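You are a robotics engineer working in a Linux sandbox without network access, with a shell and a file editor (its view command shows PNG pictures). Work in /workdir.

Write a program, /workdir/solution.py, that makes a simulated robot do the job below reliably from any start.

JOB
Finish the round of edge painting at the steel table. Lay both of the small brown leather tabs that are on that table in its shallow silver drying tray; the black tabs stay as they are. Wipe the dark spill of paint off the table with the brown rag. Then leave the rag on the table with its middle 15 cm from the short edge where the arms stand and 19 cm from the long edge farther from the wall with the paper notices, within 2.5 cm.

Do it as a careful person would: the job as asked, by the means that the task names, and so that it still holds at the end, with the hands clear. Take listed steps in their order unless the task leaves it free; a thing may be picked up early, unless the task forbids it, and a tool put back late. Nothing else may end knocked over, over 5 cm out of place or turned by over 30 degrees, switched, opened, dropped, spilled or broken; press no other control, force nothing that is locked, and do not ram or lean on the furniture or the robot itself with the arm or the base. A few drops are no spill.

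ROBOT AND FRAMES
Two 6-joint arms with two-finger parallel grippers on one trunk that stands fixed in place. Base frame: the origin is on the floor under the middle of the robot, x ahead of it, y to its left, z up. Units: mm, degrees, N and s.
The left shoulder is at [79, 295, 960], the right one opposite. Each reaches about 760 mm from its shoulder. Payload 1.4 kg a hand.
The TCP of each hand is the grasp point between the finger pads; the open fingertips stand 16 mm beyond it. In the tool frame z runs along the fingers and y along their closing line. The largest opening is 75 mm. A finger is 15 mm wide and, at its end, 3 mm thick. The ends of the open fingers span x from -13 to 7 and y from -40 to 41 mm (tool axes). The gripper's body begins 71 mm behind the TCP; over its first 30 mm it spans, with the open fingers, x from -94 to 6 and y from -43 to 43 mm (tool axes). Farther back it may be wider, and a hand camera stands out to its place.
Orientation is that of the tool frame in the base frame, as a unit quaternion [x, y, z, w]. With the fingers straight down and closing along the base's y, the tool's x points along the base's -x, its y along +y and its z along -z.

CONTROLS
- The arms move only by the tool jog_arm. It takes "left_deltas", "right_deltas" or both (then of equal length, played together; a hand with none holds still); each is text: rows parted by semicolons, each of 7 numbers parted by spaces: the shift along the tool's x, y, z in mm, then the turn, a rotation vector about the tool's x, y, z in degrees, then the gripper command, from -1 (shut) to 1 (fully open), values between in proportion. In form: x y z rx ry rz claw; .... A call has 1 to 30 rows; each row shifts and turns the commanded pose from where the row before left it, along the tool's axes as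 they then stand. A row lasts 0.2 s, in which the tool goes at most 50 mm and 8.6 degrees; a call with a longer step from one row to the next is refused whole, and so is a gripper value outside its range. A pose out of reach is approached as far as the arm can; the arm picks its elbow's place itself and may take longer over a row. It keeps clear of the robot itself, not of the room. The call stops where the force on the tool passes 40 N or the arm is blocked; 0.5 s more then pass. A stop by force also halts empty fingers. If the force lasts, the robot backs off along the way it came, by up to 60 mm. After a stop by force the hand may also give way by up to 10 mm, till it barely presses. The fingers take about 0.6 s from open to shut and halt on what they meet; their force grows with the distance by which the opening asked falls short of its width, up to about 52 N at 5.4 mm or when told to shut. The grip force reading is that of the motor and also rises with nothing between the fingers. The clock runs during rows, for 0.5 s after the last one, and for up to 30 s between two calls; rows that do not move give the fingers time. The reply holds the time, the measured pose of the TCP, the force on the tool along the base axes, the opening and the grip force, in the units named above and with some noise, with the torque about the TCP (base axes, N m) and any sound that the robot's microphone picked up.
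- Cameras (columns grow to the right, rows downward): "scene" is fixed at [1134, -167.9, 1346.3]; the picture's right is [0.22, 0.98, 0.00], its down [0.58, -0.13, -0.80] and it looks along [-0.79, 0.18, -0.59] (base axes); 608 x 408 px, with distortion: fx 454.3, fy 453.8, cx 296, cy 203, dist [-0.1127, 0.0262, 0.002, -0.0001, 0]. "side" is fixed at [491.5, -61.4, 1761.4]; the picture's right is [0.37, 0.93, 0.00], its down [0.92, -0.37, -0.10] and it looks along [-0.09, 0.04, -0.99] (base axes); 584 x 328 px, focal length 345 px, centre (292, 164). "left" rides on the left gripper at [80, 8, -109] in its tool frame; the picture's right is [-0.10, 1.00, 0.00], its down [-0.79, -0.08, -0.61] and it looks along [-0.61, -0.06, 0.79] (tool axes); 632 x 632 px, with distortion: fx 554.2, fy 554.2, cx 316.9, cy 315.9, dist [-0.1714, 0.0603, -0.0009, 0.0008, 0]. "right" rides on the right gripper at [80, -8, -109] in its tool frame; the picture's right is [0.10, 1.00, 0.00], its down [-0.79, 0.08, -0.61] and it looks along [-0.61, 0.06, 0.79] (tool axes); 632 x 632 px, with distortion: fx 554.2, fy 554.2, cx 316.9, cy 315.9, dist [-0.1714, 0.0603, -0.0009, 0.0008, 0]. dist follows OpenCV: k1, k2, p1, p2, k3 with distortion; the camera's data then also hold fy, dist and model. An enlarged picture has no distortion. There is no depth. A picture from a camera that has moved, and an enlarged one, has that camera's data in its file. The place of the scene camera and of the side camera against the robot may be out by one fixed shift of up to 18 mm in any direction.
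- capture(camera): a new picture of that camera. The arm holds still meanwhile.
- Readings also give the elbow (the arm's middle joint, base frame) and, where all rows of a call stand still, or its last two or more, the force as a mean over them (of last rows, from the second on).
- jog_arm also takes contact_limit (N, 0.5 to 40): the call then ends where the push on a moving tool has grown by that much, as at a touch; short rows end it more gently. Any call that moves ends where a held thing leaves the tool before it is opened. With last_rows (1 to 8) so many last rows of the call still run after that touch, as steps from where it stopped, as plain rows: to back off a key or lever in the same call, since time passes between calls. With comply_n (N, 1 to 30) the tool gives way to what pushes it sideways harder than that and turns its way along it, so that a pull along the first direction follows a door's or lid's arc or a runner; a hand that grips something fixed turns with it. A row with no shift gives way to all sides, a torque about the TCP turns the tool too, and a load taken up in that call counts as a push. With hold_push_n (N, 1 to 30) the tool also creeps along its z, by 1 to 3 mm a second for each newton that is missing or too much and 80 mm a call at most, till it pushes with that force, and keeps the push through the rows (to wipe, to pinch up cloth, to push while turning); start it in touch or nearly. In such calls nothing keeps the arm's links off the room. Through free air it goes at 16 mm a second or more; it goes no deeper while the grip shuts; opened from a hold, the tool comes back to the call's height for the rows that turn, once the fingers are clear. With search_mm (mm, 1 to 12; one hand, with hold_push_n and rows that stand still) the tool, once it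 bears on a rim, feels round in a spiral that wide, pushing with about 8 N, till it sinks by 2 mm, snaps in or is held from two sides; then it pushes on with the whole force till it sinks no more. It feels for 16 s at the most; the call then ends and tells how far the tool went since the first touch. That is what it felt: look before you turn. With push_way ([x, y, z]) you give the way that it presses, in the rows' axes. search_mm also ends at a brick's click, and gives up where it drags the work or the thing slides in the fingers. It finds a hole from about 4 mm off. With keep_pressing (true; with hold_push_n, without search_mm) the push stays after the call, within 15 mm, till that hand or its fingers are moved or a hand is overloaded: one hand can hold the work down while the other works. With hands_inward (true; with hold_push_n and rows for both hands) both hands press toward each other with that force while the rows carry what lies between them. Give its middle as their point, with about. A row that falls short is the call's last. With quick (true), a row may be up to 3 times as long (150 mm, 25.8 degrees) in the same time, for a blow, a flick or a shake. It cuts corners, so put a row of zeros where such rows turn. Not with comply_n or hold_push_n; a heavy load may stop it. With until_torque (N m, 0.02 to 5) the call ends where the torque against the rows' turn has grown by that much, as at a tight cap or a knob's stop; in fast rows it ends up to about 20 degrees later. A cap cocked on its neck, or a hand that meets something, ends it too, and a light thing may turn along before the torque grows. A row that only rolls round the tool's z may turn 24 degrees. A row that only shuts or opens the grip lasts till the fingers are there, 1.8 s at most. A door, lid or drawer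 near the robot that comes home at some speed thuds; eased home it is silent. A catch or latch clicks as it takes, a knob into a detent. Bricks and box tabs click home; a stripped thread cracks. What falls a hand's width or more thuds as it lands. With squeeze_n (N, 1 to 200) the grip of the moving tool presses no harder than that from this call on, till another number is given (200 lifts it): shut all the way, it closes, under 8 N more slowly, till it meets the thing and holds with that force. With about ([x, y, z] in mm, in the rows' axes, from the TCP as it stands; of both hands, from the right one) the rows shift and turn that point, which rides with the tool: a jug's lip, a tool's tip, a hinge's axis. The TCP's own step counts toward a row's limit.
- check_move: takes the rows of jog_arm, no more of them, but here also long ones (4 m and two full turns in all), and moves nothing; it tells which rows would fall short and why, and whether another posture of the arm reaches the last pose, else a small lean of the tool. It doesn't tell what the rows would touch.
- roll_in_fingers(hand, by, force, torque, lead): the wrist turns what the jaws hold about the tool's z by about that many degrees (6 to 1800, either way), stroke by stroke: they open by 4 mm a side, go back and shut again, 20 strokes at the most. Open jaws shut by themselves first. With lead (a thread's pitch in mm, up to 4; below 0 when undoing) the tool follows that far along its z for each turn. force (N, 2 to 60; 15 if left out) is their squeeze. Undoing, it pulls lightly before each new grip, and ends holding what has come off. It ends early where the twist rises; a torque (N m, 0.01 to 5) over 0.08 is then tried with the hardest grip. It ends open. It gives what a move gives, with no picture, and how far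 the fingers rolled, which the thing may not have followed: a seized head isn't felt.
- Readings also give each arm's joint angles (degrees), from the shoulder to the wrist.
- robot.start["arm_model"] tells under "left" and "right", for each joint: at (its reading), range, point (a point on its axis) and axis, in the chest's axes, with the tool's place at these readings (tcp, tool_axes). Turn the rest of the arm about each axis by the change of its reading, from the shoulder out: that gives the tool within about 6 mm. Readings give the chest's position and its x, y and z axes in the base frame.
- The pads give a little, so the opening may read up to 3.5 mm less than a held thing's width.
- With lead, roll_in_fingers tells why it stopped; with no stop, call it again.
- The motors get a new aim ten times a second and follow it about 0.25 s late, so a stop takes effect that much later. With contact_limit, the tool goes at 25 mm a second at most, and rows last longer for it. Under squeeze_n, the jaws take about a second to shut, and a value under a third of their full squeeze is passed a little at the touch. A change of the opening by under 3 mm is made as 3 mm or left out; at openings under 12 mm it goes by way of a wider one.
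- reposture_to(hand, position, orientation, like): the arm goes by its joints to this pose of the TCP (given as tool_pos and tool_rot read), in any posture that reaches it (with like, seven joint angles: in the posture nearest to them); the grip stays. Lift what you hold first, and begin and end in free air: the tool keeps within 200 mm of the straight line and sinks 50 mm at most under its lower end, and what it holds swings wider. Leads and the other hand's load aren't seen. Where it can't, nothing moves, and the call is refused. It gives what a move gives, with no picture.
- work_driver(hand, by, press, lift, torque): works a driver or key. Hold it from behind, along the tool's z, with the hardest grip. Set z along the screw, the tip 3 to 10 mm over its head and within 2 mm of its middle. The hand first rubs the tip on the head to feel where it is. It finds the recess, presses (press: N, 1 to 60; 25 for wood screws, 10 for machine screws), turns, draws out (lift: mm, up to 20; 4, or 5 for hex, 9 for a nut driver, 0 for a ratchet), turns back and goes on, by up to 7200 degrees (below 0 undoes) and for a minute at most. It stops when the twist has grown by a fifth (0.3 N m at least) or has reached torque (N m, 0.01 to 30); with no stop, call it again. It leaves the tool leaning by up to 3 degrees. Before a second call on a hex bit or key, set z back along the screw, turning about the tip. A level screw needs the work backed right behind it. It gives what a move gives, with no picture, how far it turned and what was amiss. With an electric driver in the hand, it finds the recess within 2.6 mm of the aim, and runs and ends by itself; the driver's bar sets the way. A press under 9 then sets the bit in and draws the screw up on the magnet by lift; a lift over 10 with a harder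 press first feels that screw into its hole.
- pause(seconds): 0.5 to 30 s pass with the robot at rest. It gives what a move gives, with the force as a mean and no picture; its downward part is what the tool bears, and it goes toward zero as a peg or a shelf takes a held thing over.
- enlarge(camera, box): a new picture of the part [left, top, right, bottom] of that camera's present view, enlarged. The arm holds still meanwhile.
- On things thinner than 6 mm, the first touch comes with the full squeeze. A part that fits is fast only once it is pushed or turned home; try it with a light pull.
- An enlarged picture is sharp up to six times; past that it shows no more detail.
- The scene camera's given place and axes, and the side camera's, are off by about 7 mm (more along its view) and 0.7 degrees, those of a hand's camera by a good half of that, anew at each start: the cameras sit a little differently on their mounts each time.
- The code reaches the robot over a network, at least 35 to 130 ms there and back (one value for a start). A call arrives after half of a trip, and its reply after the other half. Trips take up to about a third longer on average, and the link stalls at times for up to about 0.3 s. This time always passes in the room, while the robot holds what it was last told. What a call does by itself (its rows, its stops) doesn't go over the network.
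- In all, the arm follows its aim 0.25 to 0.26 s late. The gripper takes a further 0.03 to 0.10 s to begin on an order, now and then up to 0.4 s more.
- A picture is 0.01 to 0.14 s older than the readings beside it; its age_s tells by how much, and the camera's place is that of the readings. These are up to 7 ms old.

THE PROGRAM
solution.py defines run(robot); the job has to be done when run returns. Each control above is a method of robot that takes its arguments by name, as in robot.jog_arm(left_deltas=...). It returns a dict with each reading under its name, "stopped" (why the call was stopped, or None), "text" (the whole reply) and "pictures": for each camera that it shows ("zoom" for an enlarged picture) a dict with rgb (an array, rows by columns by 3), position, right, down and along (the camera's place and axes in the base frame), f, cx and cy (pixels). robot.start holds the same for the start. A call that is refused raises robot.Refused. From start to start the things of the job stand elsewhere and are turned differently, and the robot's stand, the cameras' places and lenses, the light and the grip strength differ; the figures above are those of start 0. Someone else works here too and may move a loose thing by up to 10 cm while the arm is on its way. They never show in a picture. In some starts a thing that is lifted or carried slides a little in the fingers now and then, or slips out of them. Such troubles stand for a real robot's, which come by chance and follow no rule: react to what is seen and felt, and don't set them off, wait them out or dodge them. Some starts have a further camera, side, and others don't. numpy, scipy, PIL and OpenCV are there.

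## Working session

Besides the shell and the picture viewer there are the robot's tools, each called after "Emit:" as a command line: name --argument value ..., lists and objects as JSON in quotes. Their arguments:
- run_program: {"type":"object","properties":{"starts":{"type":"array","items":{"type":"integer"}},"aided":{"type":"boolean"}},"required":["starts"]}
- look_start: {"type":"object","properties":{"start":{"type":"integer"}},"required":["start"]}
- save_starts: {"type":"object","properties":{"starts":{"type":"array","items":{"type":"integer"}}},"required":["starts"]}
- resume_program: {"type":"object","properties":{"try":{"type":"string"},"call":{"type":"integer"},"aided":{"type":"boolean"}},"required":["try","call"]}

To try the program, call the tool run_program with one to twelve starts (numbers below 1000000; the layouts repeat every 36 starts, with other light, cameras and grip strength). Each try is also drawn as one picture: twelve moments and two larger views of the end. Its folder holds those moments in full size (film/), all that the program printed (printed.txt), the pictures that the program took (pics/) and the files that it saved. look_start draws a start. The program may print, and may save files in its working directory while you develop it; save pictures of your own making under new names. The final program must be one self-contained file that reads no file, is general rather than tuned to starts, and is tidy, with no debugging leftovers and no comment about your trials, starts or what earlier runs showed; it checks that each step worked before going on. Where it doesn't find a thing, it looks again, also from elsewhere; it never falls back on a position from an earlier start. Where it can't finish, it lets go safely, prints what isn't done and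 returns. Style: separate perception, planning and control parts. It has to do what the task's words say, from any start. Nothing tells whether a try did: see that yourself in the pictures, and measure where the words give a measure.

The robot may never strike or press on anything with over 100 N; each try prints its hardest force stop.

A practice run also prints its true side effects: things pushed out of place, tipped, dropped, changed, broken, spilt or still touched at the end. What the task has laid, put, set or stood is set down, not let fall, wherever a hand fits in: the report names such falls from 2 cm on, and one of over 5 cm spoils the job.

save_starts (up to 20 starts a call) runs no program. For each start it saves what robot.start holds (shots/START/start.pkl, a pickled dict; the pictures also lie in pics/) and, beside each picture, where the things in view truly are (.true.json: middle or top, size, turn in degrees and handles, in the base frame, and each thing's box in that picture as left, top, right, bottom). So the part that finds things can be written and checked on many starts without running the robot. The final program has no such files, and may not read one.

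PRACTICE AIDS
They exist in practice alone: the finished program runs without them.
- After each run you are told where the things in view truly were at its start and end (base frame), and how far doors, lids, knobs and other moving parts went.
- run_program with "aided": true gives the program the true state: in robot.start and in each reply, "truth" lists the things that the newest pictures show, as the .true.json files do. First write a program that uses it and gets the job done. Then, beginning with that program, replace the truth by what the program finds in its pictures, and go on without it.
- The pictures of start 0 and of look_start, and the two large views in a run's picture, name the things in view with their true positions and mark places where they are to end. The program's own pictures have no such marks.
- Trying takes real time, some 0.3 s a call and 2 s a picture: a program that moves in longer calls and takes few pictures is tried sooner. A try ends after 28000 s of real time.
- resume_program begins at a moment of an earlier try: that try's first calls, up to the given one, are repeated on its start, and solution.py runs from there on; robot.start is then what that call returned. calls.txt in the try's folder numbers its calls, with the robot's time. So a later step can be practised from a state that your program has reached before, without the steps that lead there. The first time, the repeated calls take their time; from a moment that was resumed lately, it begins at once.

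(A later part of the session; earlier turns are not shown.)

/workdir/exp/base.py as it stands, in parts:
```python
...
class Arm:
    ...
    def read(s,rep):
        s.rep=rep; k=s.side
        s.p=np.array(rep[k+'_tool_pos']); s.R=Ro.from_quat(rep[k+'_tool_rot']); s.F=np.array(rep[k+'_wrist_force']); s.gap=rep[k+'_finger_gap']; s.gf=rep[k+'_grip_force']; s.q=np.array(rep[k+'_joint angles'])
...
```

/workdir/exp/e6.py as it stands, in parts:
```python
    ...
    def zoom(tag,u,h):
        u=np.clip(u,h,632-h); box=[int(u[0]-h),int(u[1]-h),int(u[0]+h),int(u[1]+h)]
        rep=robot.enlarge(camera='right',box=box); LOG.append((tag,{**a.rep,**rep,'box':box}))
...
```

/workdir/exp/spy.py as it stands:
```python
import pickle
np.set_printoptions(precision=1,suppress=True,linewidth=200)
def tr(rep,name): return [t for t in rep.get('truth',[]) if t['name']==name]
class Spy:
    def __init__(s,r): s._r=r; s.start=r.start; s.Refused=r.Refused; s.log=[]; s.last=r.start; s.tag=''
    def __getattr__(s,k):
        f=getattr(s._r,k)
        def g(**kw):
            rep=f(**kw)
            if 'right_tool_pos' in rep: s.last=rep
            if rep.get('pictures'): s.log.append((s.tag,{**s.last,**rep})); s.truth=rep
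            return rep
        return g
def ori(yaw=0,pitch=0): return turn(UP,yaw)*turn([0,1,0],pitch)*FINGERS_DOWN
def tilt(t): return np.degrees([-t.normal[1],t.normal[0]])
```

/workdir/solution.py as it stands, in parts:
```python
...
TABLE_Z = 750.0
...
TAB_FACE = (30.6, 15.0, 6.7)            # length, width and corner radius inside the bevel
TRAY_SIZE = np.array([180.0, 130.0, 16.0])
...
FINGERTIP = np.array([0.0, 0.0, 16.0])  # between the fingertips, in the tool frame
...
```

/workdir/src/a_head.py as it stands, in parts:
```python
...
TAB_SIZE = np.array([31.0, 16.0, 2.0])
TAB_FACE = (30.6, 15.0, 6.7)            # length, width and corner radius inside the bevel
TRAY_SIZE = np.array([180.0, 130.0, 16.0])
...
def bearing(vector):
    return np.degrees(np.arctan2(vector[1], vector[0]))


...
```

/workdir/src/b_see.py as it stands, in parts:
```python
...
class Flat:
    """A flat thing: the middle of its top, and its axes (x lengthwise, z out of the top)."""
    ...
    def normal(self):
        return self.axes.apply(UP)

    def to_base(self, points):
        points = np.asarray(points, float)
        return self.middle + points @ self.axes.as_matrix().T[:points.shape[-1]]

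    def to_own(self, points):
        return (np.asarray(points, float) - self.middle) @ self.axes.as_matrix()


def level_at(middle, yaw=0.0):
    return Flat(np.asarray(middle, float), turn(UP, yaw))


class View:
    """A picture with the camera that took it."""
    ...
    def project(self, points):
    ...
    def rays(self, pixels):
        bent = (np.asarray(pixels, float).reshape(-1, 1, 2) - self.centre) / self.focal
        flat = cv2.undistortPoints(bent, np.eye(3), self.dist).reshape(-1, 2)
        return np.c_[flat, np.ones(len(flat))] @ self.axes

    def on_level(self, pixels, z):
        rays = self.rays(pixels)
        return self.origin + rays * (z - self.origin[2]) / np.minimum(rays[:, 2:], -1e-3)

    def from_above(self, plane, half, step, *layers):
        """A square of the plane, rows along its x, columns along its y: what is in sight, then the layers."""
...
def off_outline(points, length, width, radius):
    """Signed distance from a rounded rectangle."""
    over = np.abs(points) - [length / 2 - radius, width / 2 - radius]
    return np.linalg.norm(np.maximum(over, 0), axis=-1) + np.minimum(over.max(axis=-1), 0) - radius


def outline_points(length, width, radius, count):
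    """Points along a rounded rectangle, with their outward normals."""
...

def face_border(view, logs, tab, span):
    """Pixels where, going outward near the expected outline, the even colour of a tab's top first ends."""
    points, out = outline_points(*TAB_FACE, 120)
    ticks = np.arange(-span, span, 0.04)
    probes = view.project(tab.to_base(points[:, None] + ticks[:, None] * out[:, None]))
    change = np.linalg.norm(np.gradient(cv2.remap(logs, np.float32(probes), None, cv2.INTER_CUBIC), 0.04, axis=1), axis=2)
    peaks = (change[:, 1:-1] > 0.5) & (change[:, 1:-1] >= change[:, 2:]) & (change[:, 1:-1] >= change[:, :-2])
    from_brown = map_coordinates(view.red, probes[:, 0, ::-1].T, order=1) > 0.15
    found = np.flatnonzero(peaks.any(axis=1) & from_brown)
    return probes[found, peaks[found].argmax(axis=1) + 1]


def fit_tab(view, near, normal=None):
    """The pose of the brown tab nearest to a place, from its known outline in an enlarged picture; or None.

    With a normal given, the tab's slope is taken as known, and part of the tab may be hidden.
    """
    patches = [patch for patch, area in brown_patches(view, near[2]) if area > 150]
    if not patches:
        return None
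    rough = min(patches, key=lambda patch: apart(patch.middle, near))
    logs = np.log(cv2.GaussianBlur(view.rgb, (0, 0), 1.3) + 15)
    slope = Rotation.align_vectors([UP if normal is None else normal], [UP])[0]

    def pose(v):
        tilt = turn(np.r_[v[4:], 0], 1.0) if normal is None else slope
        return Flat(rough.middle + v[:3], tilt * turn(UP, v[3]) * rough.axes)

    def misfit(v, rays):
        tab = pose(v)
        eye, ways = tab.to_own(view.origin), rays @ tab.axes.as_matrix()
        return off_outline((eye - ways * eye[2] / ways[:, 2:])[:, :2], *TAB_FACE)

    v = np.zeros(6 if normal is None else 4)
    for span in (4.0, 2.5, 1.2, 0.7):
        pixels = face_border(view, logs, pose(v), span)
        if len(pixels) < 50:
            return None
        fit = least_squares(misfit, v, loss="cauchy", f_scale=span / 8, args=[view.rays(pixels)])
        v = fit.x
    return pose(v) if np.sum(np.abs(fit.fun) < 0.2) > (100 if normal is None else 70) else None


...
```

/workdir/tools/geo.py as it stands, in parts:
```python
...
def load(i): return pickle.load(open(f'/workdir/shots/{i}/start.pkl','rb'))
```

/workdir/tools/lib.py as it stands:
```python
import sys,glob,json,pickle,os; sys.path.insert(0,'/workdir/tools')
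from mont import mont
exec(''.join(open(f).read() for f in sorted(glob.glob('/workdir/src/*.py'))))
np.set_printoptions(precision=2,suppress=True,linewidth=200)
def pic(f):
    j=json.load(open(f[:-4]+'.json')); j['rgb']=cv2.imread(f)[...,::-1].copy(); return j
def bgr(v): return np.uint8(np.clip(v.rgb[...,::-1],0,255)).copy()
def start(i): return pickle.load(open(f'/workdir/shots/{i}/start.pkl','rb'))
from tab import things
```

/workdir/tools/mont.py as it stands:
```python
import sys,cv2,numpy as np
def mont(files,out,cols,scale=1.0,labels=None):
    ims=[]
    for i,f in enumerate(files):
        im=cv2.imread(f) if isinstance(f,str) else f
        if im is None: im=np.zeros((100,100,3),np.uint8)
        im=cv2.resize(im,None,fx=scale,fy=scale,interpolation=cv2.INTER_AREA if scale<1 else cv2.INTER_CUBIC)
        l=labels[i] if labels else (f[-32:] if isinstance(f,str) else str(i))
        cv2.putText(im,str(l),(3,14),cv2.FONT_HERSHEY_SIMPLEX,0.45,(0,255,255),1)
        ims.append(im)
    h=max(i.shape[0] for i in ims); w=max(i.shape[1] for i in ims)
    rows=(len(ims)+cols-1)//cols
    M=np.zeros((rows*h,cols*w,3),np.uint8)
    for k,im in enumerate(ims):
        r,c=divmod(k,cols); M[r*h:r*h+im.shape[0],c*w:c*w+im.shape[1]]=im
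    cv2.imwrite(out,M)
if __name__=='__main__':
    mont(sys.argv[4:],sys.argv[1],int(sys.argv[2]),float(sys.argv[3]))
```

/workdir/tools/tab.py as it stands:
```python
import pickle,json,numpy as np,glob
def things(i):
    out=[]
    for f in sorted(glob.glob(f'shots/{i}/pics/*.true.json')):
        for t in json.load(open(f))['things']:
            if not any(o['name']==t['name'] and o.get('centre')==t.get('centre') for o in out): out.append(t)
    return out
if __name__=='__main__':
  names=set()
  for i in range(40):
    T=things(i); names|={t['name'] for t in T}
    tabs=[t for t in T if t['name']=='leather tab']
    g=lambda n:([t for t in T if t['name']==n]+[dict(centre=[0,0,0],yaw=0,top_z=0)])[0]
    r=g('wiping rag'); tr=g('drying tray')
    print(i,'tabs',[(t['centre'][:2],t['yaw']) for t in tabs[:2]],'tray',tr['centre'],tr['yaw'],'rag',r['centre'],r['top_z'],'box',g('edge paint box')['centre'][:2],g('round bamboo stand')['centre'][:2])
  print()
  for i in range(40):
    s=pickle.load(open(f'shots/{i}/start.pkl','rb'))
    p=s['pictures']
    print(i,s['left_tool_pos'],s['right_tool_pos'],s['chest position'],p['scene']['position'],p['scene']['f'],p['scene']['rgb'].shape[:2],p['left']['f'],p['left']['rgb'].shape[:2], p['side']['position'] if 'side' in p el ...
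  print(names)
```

View /workdir/view/a.png

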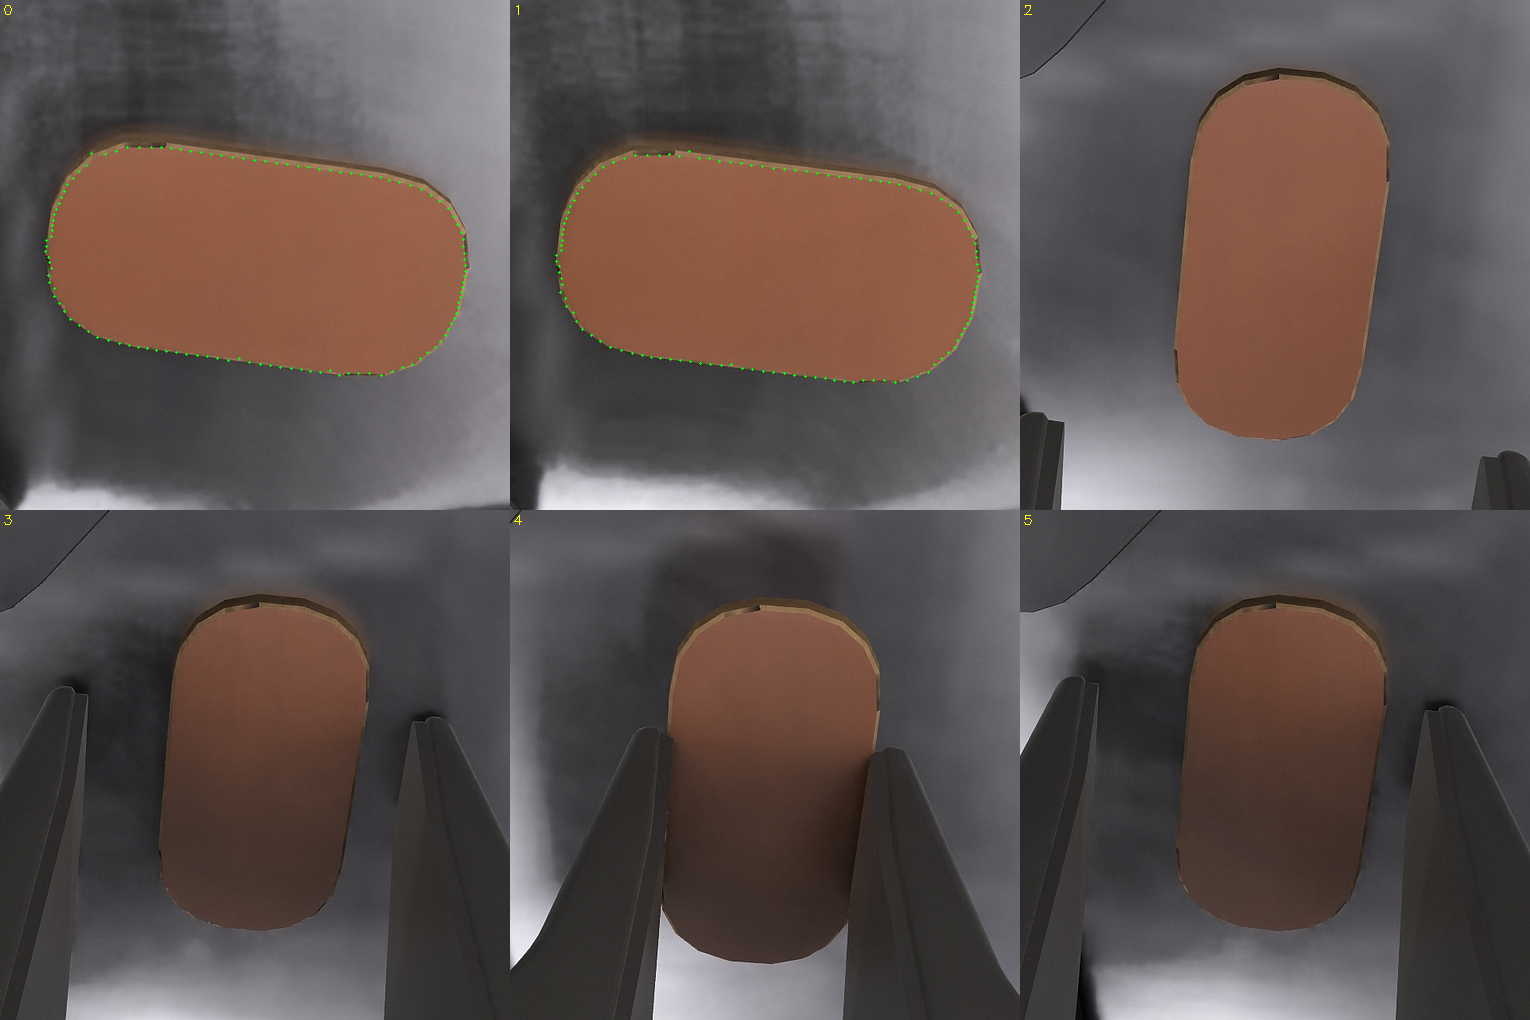

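```bash
cd /workdir; python3 - <<'E'
s=open('src/b_see.py').read()
i=s.index('def face_border'); j=s.index('def fit_tab')
new='''def face_border(view, tones, tab, span):
    """Pixels where, going outward near the expected outline, the colour of a tab's top has fallen to half."""
    points, out = outline_points(*TAB_FACE, 120)
    ticks = np.arange(-span - 0.5, span, 0.03)
    probes = view.project(tab.to_base(points[:, None] + ticks[:, None] * out[:, None]))
    across = cv2.remap(tones, np.float32(probes), None, cv2.INTER_LINEAR)
    inside = across[:, :16].mean(axis=1, keepdims=True)
    ended = (across < inside / 2).any(axis=2)
    found = np.flatnonzero(ended.any(axis=1) & (inside[:, 0] > [8, 2]).all(axis=1))
    return probes[found, ended[found].argmax(axis=1)]


'''
s=s[:i]+new+s[j:]
s=s.replace('''    logs = np.log(cv2.GaussianBlur(view.rgb, (0, 0), 1.3) + 15)
    slope''','''    r, g, b = cv2.split(cv2.GaussianBlur(view.rgb, (0, 0), 1.5))
    r, b = r * np.exp(-view.cast[0]), b * np.exp(view.cast[1])
    tones = np.float32(np.dstack([r - b, (r + b) / 2 - g]))     # the second tells the top from its tan bevel
    slope''').replace('face_border(view, logs, pose(v), span)','face_border(view, tones, pose(v), span)')
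open('src/b_see.py','w').write(s)
E
cat > tools/shape.py <<'E'
exec(open('tools/lib.py').read())
F=sorted(glob.glob('runs/013_*/pics/*zoom.png'))+sorted(glob.glob('runs/011_*/pics/*zoom.png'))+sorted(glob.glob('runs/012_start5/pics/*zoom.png'))[:12]
ims=[]; plot=np.zeros((800,1400,3),np.uint8); last={}
fb=face_border
def face_border(view,tones,tab,span):
    last['px']=fb(view,tones,tab,span); return last['px']
for f in F:
    full=sorted(g for g in glob.glob(os.path.dirname(f)+'/*right.png') if g<f)[-1]
    v=View(pic(f),cast=View(pic(full)).cast); im=bgr(v); near=v.on_level([[316,316]],751)[0]; last.clear()
    t=fit_tab(v,near)
    if 'px' not in last: continue
    px=last['px']
    for q in px: cv2.circle(im,tuple(np.int32(q+.5)),1,(0,255,0),-1)
    ims.append(im[60:570,60:570])
    if t is None: print(f,None,len(px)); continue
    r=v.rays(px); e=t.to_own(v.origin); w=r@t.axes.as_matrix(); P=(e-w*e[2]/w[:,2:])[:,:2]; m=off_outline(P,*TAB_FACE)
    print(f[5:],t.middle,np.degrees([-t.normal[1],t.normal[0]]),len(px),np.percentile(np.abs(m),[50,90]),v.cast)
    for q in P: cv2.circle(plot,(int(700+q[0]*42),int(400+q[1]*42)),1,(0,255,0) if abs(e[0])>abs(e[1]) else (0,128,255))
for q in outline_points(*TAB_FACE,300)[0]: cv2.circle(plot,(int(700+q[0]*42),int(400+q[1]*42)),0,(255,255,255))
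mont([ims[i] for i in(0,5,-9)],'view/b.png',3,.915); cv2.imwrite('view/a.png',np.vstack([plot,cv2.resize(cv2.imread('view/b.png'),(1400,467))]))
E
python3 tools/shape.py
```

```text
013_start13/pics/006_zoom.png [369.61 -58.69 754.03] [1.28 1.55] 120 [0.02 0.08] [0.05 0.03]
013_start16/pics/006_zoom.png [409.38  -6.44 761.96] [-0.58  1.09] 120 [0.02 0.08] [ 0.03 -0.04]
013_start22/pics/006_zoom.png [423.1   -1.73 759.06] [ 2.03 -0.5 ] 120 [0.02 0.08] [ 0.02 -0.  ]
013_start5/pics/006_zoom.png [425.46   3.37 760.05] [ 2.64 -1.86] 120 [0.01 0.08] [ 0.02 -0.01]
011_start13/pics/003_zoom.png [ 342.99 -129.82  750.55] [ 3.65 -1.32] 120 [0.03 0.08] [0.05 0.02]
011_start13/pics/006_zoom.png [ 341.53 -129.72  749.83] [ 3.07 -1.38] 120 [0.02 0.07] [0.05 0.02]
011_start13/pics/010_zoom.png [ 340.96 -130.1   749.67] [ 3.02 -1.35] 120 [0.02 0.07] [0.05 0.02]
011_start13/pics/014_zoom.png [372.18 -58.59 750.69] [ 3.67 -1.09] 120 [0.02 0.06] [0.05 0.01]
011_start13/pics/018_zoom.png [371.48 -58.3  750.12] [ 3.59 -1.22] 120 [0.03 0.06] [0.05 0.01]
011_start13/pics/021_zoom.png [370.74 -58.9  749.73] [ 3.23 -1.15] 120 [0.03 0.06] [0.05 0.01]
011_start5/pics/003_zoom.png [371.36 -67.73 757.13] [ 4.66 -5.39] 120 [0.02 0.08] [ 0.02 -0.02]
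011_start5/pics/006_zoom.png [366.2  -66.59 755.53] [ 4.34 -5.5 ] 120 [0.02 0.07] [ 0.02 -0.02]
011_start5/pics/010_zoom.png [363.47 -67.19 754.66] [ 4.46 -5.16] 120 [0.02 0.08] [ 0.02 -0.02]
011_start5/pics/014_zoom.png [424.09   5.44 758.84] [ 4.84 -4.57] 120 [0.02 0.07] [ 0.02 -0.03]
011_start5/pics/017_zoom.png [419.97   5.59 757.05] [ 5.24 -4.65] 120 [0.02 0.08] [ 0.02 -0.03]
011_start5/pics/021_zoom.png [418.36   5.28 756.45] [ 5.03 -4.53] 120 [0.02 0.07] [ 0.02 -0.03]
011_start8/pics/003_zoom.png [369.63 -74.23 755.78] [2.24 0.44] 120 [0.02 0.07] [ 0.04 -0.02]
011_start8/pics/006_zoom.png [370.33 -73.68 755.45] [1.73 0.08] 120 [0.03 0.07] [ 0.04 -0.03]
011_start8/pics/010_zoom.png [371.13 -73.71 754.7 ] [1.39 0.51] 120 [0.02 0.08] [ 0.04 -0.03]
011_start8/pics/014_zoom.png [421.5  -14.51 756.01] [2.18 1.68] 120 [0.03 0.07] [ 0.04 -0.03]
011_start8/pics/017_zoom.png [422.59 -13.71 755.84] [2.   1.42] 120 [0.02 0.07] [ 0.04 -0.03]
011_start8/pics/021_zoom.png [422.9  -13.56 755.22] [1.76 1.27] 120 [0.02 0.07] [ 0.04 -0.03]
012_start5/pics/006_zoom.png [424.74   5.91 758.8 ] [ 4.93 -4.7 ] 120 [0.02 0.07] [ 0.02 -0.03]
012_start5/pics/009_zoom.png [420.71   5.23 759.79] [ 5.03 -4.55] 120 [0.02 0.08] [ 0.02 -0.03]
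012_start5/pics/021_zoom.png [419.63   3.51 758.22] [ 5.16 -4.09] 120 [0.02 0.07] [ 0.02 -0.03]
012_start5/pics/028_zoom.png [419.83   2.91 758.67] [ 4.97 -4.26] 120 [0.02 0.07] [ 0.02 -0.03]
012_start5/pics/040_zoom.png [418.37   1.89 757.55] [ 4.64 -4.44] 120 [0.03 0.08] [ 0.02 -0.03]
012_start5/pics/045_zoom.png [413.63  -4.15 776.61] [ 6.02 -3.24] 120 [0.05 0.16] [ 0.02 -0.03]
012_start5/pics/052_zoom.png [423.93   4.65 760.31] [ 5.12 -4.16] 120 [0.02 0.08] [ 0.02 -0.03]
012_start5/pics/056_zoom.png [424.06   4.74 759.58] [ 5.19 -4.19] 120 [0.02 0.07] [ 0.02 -0.03]
012_start5/pics/065_zoom.png [421.89   3.34 759.52] [ 5.08 -4.25] 120 [0.02 0.07] [ 0.02 -0.03]
012_start5/pics/077_zoom.png [422.34   3.21 759.44] [ 5.1  -4.22] 120 [0.02 0.08] [ 0.02 -0.03]
012_start5/pics/088_zoom.png [422.09   2.82 759.94] [ 4.89 -4.03] 120 [0.02 0.08] [ 0.02 -0.03]
012_start5/pics/100_zoom.png [420.54   2.75 758.79] [ 4.76 -4.11] 120 [0.02 0.09] [ 0.02 -0.03]
```

View /workdir/view/a.png

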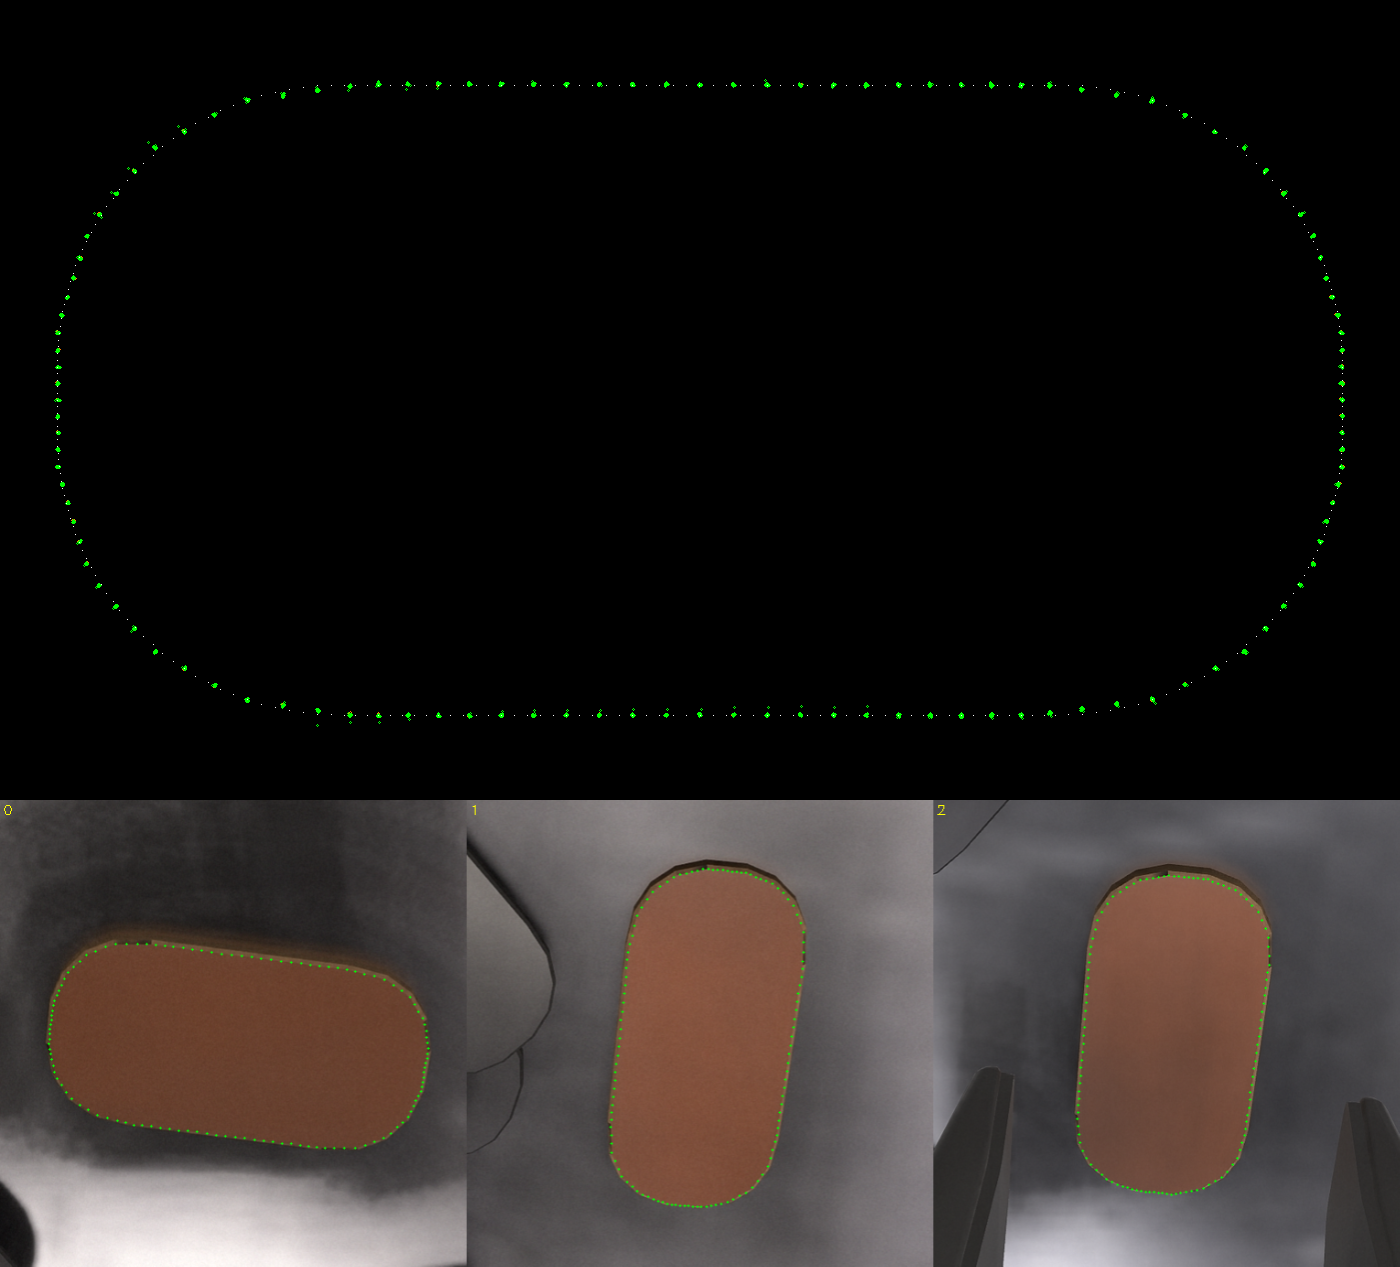

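```bash
cd /workdir; sed -i 's/TAB_FACE = (30.6, 15.0, 6.7) /TAB_FACE = (30.6, 15.25, 6.7)/' src/a_head.py; python3 tools/shape.py | grep -E 'start(5|13)/' | head -9 | cut -c1-80; cat src/*.py exp/spy.py exp/e8.py > solution.py
```

```text
013_start13/pics/006_zoom.png [369.73 -58.68 753.74] [1.52 3.61] 120 [0.02 0.07]
013_start5/pics/006_zoom.png [425.63   3.41 759.65] [3.32 0.37] 120 [0.02 0.07] 
011_start13/pics/003_zoom.png [ 342.88 -128.57  747.18] [ 6.45 -2.21] 120 [0.04 
011_start13/pics/006_zoom.png [ 341.35 -128.55  747.07] [ 5.35 -2.03] 120 [0.03 
011_start13/pics/010_zoom.png [ 340.84 -128.9   747.23] [ 5.   -1.88] 120 [0.02 
011_start13/pics/014_zoom.png [372.03 -57.29 747.22] [ 6.51 -1.86] 120 [0.02 0.0
011_start13/pics/018_zoom.png [371.34 -57.1  747.23] [ 6.1  -1.91] 120 [0.03 0.0
011_start13/pics/021_zoom.png [370.64 -57.59 747.13] [ 5.36 -1.42] 120 [0.03 0.0
011_start5/pics/003_zoom.png [371.69 -66.31 753.77] [ 6.96 -6.97] 120 [0.03 0.07
```

Emit:
run_program --starts '[5,13,22]' --aided true

```text
start 5: the program ran to its end; ended at 74 s after 63 calls; force stops 0; side effects: none; picture: runs/014_start5/film.png
truly, at the start (base frame, mm): leather tab middle [367.0, -85.0, 751.0], turned -106.0 degrees; drying tray middle [600.0, -245.0, 758.0], turned 0.0 degrees; leather tab middle [422.0, -15.0, 751.0], turned -90.0 degrees; wiping rag middle [436.0, 143.0, 760.0], its own corners [[357.0, 187.0, 759.0], [362.0, 91.0, 762.0], [510.0, 70.0, 757.0], [502.0, 163.0, 760.0]], 39% lying open; steel table top [930.0, 80.0, 750.0], turned -90.0 degrees; pink paint box flap middle [364.0, -152.0, 807.0], turned to -0.0 degrees (shut 0.0, open 115.0); leather tab middle [340.0, -68.0, 751.0], turned -58.0 degrees; edge paint box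 middle [360.0, -194.0, 788.0], turned -95.0 degrees; pink box roller middle [358.0, -224.0, 794.0], turned to 0.0 degrees (shut 0.0, open 360.0); leather tab middle [324.0, 7.0, 751.0], turned -88.0 degrees; leather tab middle [346.0, 14.0, 751.0], turned -66.0 degrees; leather tab middle [370.0, 3.0, 751.0], turned -68.0 degrees; round bamboo stand middle [374.0, -198.0, 759.0], turned -90.0 degrees; leather tab middle [419.0, -96.0, 754.0], turned -45.0 degrees; leather tab middle [423.0, -82.0, 753.0], turned -13.0 degrees; leather tab middle [432.0, -75.0, 759.0], turned 2.0 degrees
truly, at the end (base frame, mm): leather tab middle [367.0, -85.0, 751.0], turned -106.0 degrees; drying tray middle [600.0, -245.0, 758.0], turned 0.0 degrees; leather tab middle [422.0, -15.0, 751.0], turned -90.0 degrees; wiping rag middle [436.0, 143.0, 760.0], its own corners [[357.0, 187.0, 759.0], [362.0, 91.0, 762.0], [510.0, 70.0, 757.0], [502.0, 163.0, 760.0]], 39% lying open; steel table top [930.0, 80.0, 750.0], turned -90.0 degrees; leather tab middle [438.0, 30.0, 751.0], turned -53.0 degrees; leather tab middle [448.0, 12.0, 752.0], turned -87.0 degrees; leather tab middle [370.0, 3.0, 751.0], turned -68.0 degrees; leather tab middle [471.0, 25.0, 752.0], turned 77.0 degrees; leather tab middle [466.0, 2.0, 751.0], turned -94.0 degrees; leather tab middle [482.0, 30.0, 754.0], turned 33.0 degrees; leather tab middle [346.0, 14.0, 751.0], turned -66.0 degrees; leather tab middle [441.0, -44.0, 758.0], turned 54.0 degrees; leather tab middle [478.0, -17.0, 761.0], turned 74.0 degrees; leather tab middle [458.0, -37.0, 751.0], turned 14.0 degrees; leather tab middle [426.0, -52.0, 754.0], turned 37.0 degrees
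truly, parts that move: pink paint box flap turns from 0 (shut) to 115 (open) degrees: -0 at the start, -0 to -0 on the way, -0 at the end; pink box roller turns from 0 (shut) to 360 (open) degrees: 0 at the start, 0 to 0 on the way, 0 at the end
offset [-1.8  0.1  1.5]
-45 (array([-0.8, -1.5]), array([426.9,   1. , 755.8]))
0 (array([2.3, 0.3]), array([426. ,   6. , 757.6]))
45 (array([ 6.6, -1.1]), array([428.2,  12.4, 758.6]))
135 (array([ 4.4, -7. ]), array([421.8,   5.7, 760.1]))
90 (array([ 7.3, -6.4]), array([423.5,   7.4, 753.6]))
[[ 0.8 -6.  -7.1  0.8]
 [ 0.1 -1.6  3.2  0.3]
 [23.3 18.6 13.7 23.2]]
level at roll -2.4 height -2.05

start 13: the program ran to its end; ended at 74 s after 64 calls; force stops 0; side effects: none; picture: runs/014_start13/film.png
truly, at the start (base frame, mm): leather tab middle [342.0, -135.0, 751.0], turned -90.0 degrees; drying tray middle [550.0, -295.0, 758.0], turned 0.0 degrees; leather tab middle [372.0, -65.0, 751.0], turned -90.0 degrees; wiping rag middle [386.0, 93.0, 760.0], its own corners [[307.0, 137.0, 759.0], [312.0, 41.0, 762.0], [460.0, 20.0, 757.0], [452.0, 113.0, 760.0]], 39% lying open; steel table top [880.0, 30.0, 750.0], turned -90.0 degrees; pink paint box flap middle [314.0, -202.0, 807.0], turned to -0.0 degrees (shut 0.0, open 115.0); leather tab middle [290.0, -118.0, 751.0], turned -58.0 degrees; leather tab middle [382.0, -125.0, 759.0], turned 2.0 degrees; leather tab middle [376.0, -102.0, 754.0], turned 37.0 degrees; leather tab middle [379.0, -128.0, 755.0], turned -7.0 degrees; leather tab middle [391.0, -94.0, 758.0], turned 54.0 degrees; leather tab middle [320.0, -47.0, 751.0], turned -68.0 degrees; leather tab middle [369.0, -146.0, 754.0], turned -45.0 degrees; leather tab middle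 [373.0, -132.0, 753.0], turned -13.0 degrees; leather tab middle [377.0, -108.0, 751.0], turned 51.0 degrees; leather tab middle [393.0, -125.0, 756.0], turned 56.0 degrees
truly, at the end (base frame, mm): leather tab middle [342.0, -135.0, 751.0], turned -90.0 degrees; drying tray middle [550.0, -295.0, 758.0], turned 0.0 degrees; leather tab middle [372.0, -65.0, 751.0], turned -90.0 degrees; wiping rag middle [386.0, 93.0, 760.0], its own corners [[307.0, 137.0, 759.0], [312.0, 41.0, 762.0], [460.0, 20.0, 757.0], [452.0, 113.0, 760.0]], 39% lying open; steel table top [880.0, 30.0, 750.0], turned -90.0 degrees; leather tab middle [383.0, -30.0, 751.0], turned -27.0 degrees; leather tab middle [320.0, -47.0, 751.0], turned -68.0 degrees; leather tab middle [395.0, -41.0, 753.0], turned -65.0 degrees; leather tab middle [296.0, -36.0, 751.0], turned -66.0 degrees; leather tab middle [420.0, -25.0, 752.0], turned 75.0 degrees; leather tab middle [415.0, -48.0, 751.0], turned -96.0 degrees; leather tab middle [432.0, -20.0, 754.0], turned 33.0 degrees; leather tab middle [274.0, -43.0, 751.0], turned -88.0 degrees; leather tab middle [391.0, -94.0, 758.0], turned 54.0 degrees; leather tab middle [376.0, -102.0, 754.0], turned 37.0 degrees; leather tab middle [428.0, -67.0, 761.0], turned 74.0 degrees
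truly, parts that move: pink paint box flap turns from 0 (shut) to 115 (open) degrees: -0 at the start, -0 to -0 on the way, -0 at the end
offset [-2.   0.6 -3.4]
-45 (array([-1.5,  2.4]), array([373.3, -59.8, 754.1]))
0 (array([1.2, 3.5]), array([371.4, -57.8, 756. ]))
45 (array([4.5, 2.9]), array([372. , -56.6, 753.3]))
135 (array([ 3.5, -4.3]), array([371.1, -56.7, 755.4]))
90 (array([ 6.8, -2.1]), array([372.1, -56.7, 750.3]))
[[ 3.2 -4.4 -4.5  2.9]
 [-0.8 -2.6 -2.5 -0.8]
 [20.8 21.9 19.1 17.9]]
level at roll -2.01 height -4.25

start 22: the program ran to its end; ended at 85 s after 76 calls; force stops 0; side effects: none; picture: runs/014_start22/film.png
truly, at the start (base frame, mm): leather tab middle [392.0, -85.0, 751.0], turned -90.0 degrees; drying tray middle [600.0, -245.0, 758.0], turned 0.0 degrees; leather tab middle [422.0, -15.0, 751.0], turned -90.0 degrees; wiping rag middle [436.0, 143.0, 760.0], its own corners [[357.0, 187.0, 759.0], [362.0, 91.0, 762.0], [510.0, 70.0, 757.0], [502.0, 163.0, 760.0]], 39% lying open; steel table top [930.0, 80.0, 750.0], turned -90.0 degrees; pink paint box flap middle [364.0, -152.0, 807.0], turned to -0.0 degrees (shut 0.0, open 115.0); leather tab middle [340.0, -68.0, 751.0], turned -58.0 degrees; leather tab middle [324.0, 7.0, 751.0], turned -88.0 degrees; leather tab middle [347.0, 14.0, 751.0], turned -66.0 degrees; edge paint box middle [360.0, -194.0, 788.0], turned -95.0 degrees; leather tab middle [439.0, 27.0, 751.0], turned -40.0 degrees; leather tab middle [370.0, 3.0, 751.0], turned -68.0 degrees; pink box roller middle [358.0, -224.0, 794.0], turned to 0.0 degrees (shut 0.0, open 360.0); leather tab middle [499.0, 76.0, 751.0], turned -45.0 degrees; leather tab middle [447.0, 14.0, 753.0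], turned -79.0 degrees; leather tab middle [470.0, 25.0, 752.0], turned 75.0 degrees
truly, at the end (base frame, mm): leather tab middle [392.0, -85.0, 751.0], turned -90.0 degrees; drying tray middle [600.0, -245.0, 758.0], turned 0.0 degrees; leather tab middle [422.0, -15.0, 751.0], turned -90.0 degrees; wiping rag middle [436.0, 143.0, 760.0], its own corners [[357.0, 187.0, 759.0], [362.0, 91.0, 762.0], [510.0, 70.0, 757.0], [502.0, 163.0, 760.0]], 39% lying open; steel table top [930.0, 80.0, 750.0], turned -90.0 degrees; leather tab middle [447.0, 14.0, 753.0], turned -79.0 degrees; leather tab middle [439.0, 27.0, 751.0], turned -40.0 degrees; leather tab middle [465.0, 2.0, 751.0], turned -96.0 degrees; leather tab middle [470.0, 25.0, 752.0], turned 75.0 degrees; leather tab middle [478.0, -17.0, 761.0], turned 74.0 degrees; leather tab middle [482.0, 30.0, 754.0], turned 33.0 degrees; leather tab middle [441.0, -45.0, 758.0], turned 54.0 degrees; leather tab middle [462.0, -42.0, 761.0], turned -64.0 degrees; leather tab middle [458.0, -37.0, 751.0], turned 14.0 degrees; leather tab middle [488.0, -8.0, 753.0], turned -96.0 degrees; leather tab middle [479.0, -29.0, 754.0], turned 31.0 degrees
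truly, parts that move: pink paint box flap turns from 0 (shut) to 115 (open) degrees: -0 at the start, -0 to -0 on the way, -0 at the end; pink box roller turns from 0 (shut) to 360 (open) degrees: 0 at the start, 0 to 0 on the way, 0 at the end
offset [-1.3  1.2 -1.3]
-45 (array([-1.1, -0.1]), array([426.1,  -1.3, 757.5]))
0 (array([1.9, 1.6]), array([423.1,   0.4, 759. ]))
45 (array([5.5, 0.3]), array([423.8,   1. , 756.6]))
135 (array([ 6. , -6.1]), array([423. ,   0.9, 757.9]))
90 (array([ 7.7, -0.8]), array([426.2,   0.3, 755.5]))
[[ 4.   4.3  4.3  5.6]
 [24.5  8.5  7.5 -4. ]
 [53.9 37.6 36.5 24.9]]
solution.py:459: RuntimeWarning: Mean of empty slice.
  p,m=Z[Z[:,0]>0].mean(0),Z[Z[:,0]<0].mean(0); k=np.radians(39.5)
  ret = um.true_divide(
level at roll nan height nan
```

```bash
cd /workdir; cat > /tmp/v.py <<'E'
exec(open('tools/lib.py').read())
D={}
for s in(5,13,22):
    L=pickle.load(open(f'runs/014_start{s}/log.pkl','rb'))
    for (t0,r0),(t,r) in zip(L,L[1:]):
        if t[0]=='y' and 'zoom' in r['pictures']:
            D.setdefault(s,[]).append(View(r['pictures']['zoom'],cast=View(r0['pictures']['right']).cast))
for W in(14.75,14.85,14.95):
    TAB_FACE=(30.6,W,6.6); print(W); tot=[]
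    for s,V in D.items():
        T=[fit_tab(v,v.on_level([[316,316]],751)[0]) for v in V]
        a=np.array([[*np.degrees([-t.normal[1],t.normal[0]]),t.middle[2]] for t in T]); print(s,a[:,0],a[:,1],a[:,2]); tot.append(a[:,:2]-a[:,:2].mean(0))
    print('rms',np.std(tot))
E
python3 /tmp/v.py
```

```text
14.75
5 [2.08 1.97 2.56 3.14 3.  ] [-4.82 -4.42 -3.93 -3.88 -3.76] [760.2  759.19 763.37 762.65 759.89]
13 [0.94 1.03 0.91 1.45 1.28] [-1.15 -0.86 -0.59 -0.52 -0.4 ] [752.98 752.75 753.08 753.71 752.84]
22 [1.73 1.6  1.77 2.73 2.16] [-3.36 -3.29 -3.05 -2.88 -3.06] [758.86 757.74 758.66 760.09 759.79]
rms 0.3401064031590474
14.85
5 [1.43 2.11 3.46 3.49 3.9 ] [-4.26 -3.42 -3.59 -4.5  -4.29] [759.44 759.11 762.51 762.28 758.81]
13 [0.37 1.07 1.7  1.84 2.26] [-0.51  0.09  0.01 -1.31 -0.55] [752.35 752.68 752.24 753.3  751.59]
22 [1.14 1.63 2.59 3.47 3.27] [-2.82 -2.17 -2.46 -3.49 -2.73] [758.16 757.71 757.82 759.21 758.51]
rms 0.6806823668984794
14.95
5 [0.76 2.07 4.31 3.77 4.77] [-3.61 -2.4  -3.13 -5.16 -4.6 ] [758.77 759.04 761.74 762.03 757.77]
13 [-0.2   1.13  2.48  2.23  3.4 ] [ 0.15  0.99  0.64 -2.03 -0.65] [751.74 752.58 751.47 752.87 750.28]
22 [0.54 1.71 3.44 4.2  4.33] [-2.19 -1.16 -1.92 -4.06 -2.48] [757.54 757.6  756.98 758.36 757.3 ]
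rms 1.2264622783022439
```

```bash
cd /workdir; cat > /tmp/v.py <<'E'
exec(open('tools/lib.py').read())
TAB_FACE=(30.6,14.73,6.6)
L=pickle.load(open(f'runs/012_start5/log.pkl','rb'))
for (t0,r0),(t,r) in zip(L,L[1:]):
    if 'zoom' in r['pictures']:
        R=Rotation.from_quat(r['right_tool_rot']); tip=r['right_tool_pos']+R.apply(FINGERTIP)
        v=View(r['pictures']['zoom'],R.apply([-1.8,.2,1.4]),cast=View(r0['pictures']['right']).cast)
        T=fit_tab(v,v.on_level([[316,316]],751)[0])
        if T and T.to_own(tip)[2]<3: print(t,T.to_own(tip),T.to_own(v.origin),np.degrees(R.inv().apply(T.normal)[:2]))
E
python3 /tmp/v.py
cat >> src/b_see.py <<'E'
def find_tray(view, near, reach):
    """The tray's rim within reach of a place: an even field with straight edges on all four sides; or None."""
    step = 2.0
    half = reach + np.linalg.norm(TRAY_SIZE[:2]) / 2
    along, across = np.int32(TRAY_SIZE[:2] / 2 / step - 1)
    logs = np.log(cv2.GaussianBlur(view.grey, (0, 0), 0.8) + 20)
    best, tray = 0.0, None
    for yaw in range(-90, 90, 3):
        plane = level_at([near[0], near[1], TABLE_Z + TRAY_SIZE[2]], yaw)
        in_sight, field = view.from_above(plane, half, step, logs)
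        dx, dy = (np.abs(slope) for slope in np.gradient(field))
        seen = np.float32(in_sight)

        def mean(values, size):
            return cv2.blur(np.float32(values) * seen, size) / (cv2.blur(seen, size) + 0.05)

        ends = mean(cv2.dilate(np.uint8(dx > 0.04 + 3 * dy), np.ones((5, 1), np.uint8)), (2 * across - 12, 1))
        flanks = mean(cv2.dilate(np.uint8(dy > 0.04 + 3 * dx), np.ones((1, 5), np.uint8)), (1, 2 * along - 12))
        sides = np.sort([np.roll(ends, along, 0), np.roll(ends, -along, 0),
                         np.roll(flanks, across, 1), np.roll(flanks, -across, 1)], axis=0)
        clutter = mean(dx + dy > 0.05, (2 * across - 16, 2 * along - 16))
        score = cv2.GaussianBlur(np.float32(sides.mean(axis=0) + sides[0] / 2 - 2 * clutter), (0, 0), 1.0)
        offsets = np.moveaxis(np.indices(score.shape), 0, 2) * step - half
        score[np.linalg.norm(offsets, axis=2) > reach] = 0
        if score.max() > best:
            best, tray = score.max(), Flat(plane.to_base(offsets.reshape(-1, 2)[score.argmax()]), plane.axes)
    return tray, best


E
cat > /tmp/v2.py <<'E'
exec(open('tools/lib.py').read())
import time
for cam in('scene','side'):
  out=[]
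  for i in range(0,40):
    v=View(start(i)['pictures'][cam]); c=np.array([t for t in things(i) if t['name']=='drying tray'][0]['centre'])
    t0=time.time(); t,s=find_tray(v,[500,-150],330)
    out.append(f"{i}:{np.int32((t.middle-c)[:2])}{bearing(t.axes.apply([1,0,0])):.0f} {s:.2f}")
  print(cam,time.time()-t0,' | '.join(out))
E
python3 /tmp/v2.py
```

```text
r0 [-0.68 -1.75 -4.05] [-79.26  -5.72 119.51] [-0.26 -1.42]
r0 [-0.87  0.41 -4.19] [ 73.49   4.07 122.  ] [ 1.6  -1.14]
r3 [-2.24 -2.51 -3.49] [-81.37   0.33 119.98] [-0.6  -4.54]
r-3 [ 1.8   0.58 -3.9 ] [ 81.34  10.95 118.75] [-0.72  1.69]
r-3 [ 1.96  0.54 -3.27] [ 82.     7.92 118.84] [-1.08  0.46]
scene 1.7642807960510254 0:[  6 -10]0 1.42 | 1:[-13 -14]0 1.35 | 2:[14 11]0 1.42 | 3:[  2 -14]0 1.36 | 4:[-3  1]0 1.28 | 5:[12  7]0 1.37 | 6:[  0 -20]0 1.42 | 7:[14 15]0 1.31 | 8:[-5  9]0 1.33 | 9:[-3  1]0 1.41 | 10:[12  7]0 1.36 | 11:[  6 -18]0 1.12 | 12:[-7 13]0 1.42 | 13:[ 14 -14]0 1.40 | 14:[-5 17]0 1.19 | 15:[ 4 -4]0 1.39 | 16:[20  5]-3 1.13 | 17:[16 -2]0 1.34 | 18:[-5 15]0 1.18 | 19:[-21  -4]0 1.19 | 20:[ -3 -30]0 1.40 | 21:[  0 -12]0 1.42 | 22:[0 7]0 1.35 | 23:[-19  11]0 1.43 | 24:[18 -2]0 1.30 | 25:[ 16 -12]0 1.37 | 26:[24  9]-3 1.25 | 27:[17  1]-3 1.13 | 28:[ 16 -14]0 1.29 | 29:[-15 -12]0 1.26 | 30:[-3 -8]0 1.30 | 31:[ -3 -18]0 1.27 | 32:[16 -8]0 1.41 | 33:[10 11]0 1.21 | 34:[-11 -12]0 1.32 | 35:[ 0 -8]0 1.42 | 36:[  2 -20]0 1.41 | 37:[ 6 11]0 1.36 | 38:[10 13]0 1.09 | 39:[ 8 -6]0 1.43
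side 1.9528274536132812 0:[ 8 -6]0 0.95 | 1:[-11   1]0 0.90 | 2:[10 15]0 1.12 | 3:[16 -8]0 1.00 | 4:[-2 13]-3 0.93 | 5:[12  0]0 1.24 | 6:[-13  -4]0 1.04 | 7:[0 7]0 1.08 | 8:[-21   9]0 1.14 | 9:[2 5]0 1.02 | 10:[ 4 -4]-3 1.17 | 11:[10 -4]0 1.12 | 12:[ 8 11]-3 1.27 | 13:[10  0]0 0.79 | 14:[-3 15]-3 0.99 | 15:[  2 -10]0 0.91 | 16:[ 0 11]0 1.30 | 17:[-13  11]0 0.91 | 18:[-7 17]0 1.19 | 19:[-13 -10]0 1.28 | 20:[ -1 -14]0 1.03 | 21:[ 3 -6]3 0.85 | 22:[-15  -4]0 1.37 | 23:[-1  5]0 0.79 | 24:[-1 -8]0 1.39 | 25:[ 8 -4]0 0.76 | 26:[14  1]-3 1.15 | 27:[ 7 -9]-3 0.87 | 28:[15 -6]-3 1.05 | 29:[17 -2]-3 0.85 | 30:[-9  3]0 0.92 | 31:[  2 -18]0 1.24 | 32:[18  5]0 1.00 | 33:[-5  3]0 0.59 | 34:[0 2]-3 1.18 | 35:[  2 -26]0 1.35 | 36:[ 10 -14]0 1.33 | 37:[-11   7]0 1.35 | 38:[ 0 13]0 1.22 | 39:[-131  -23]30 0.49
```

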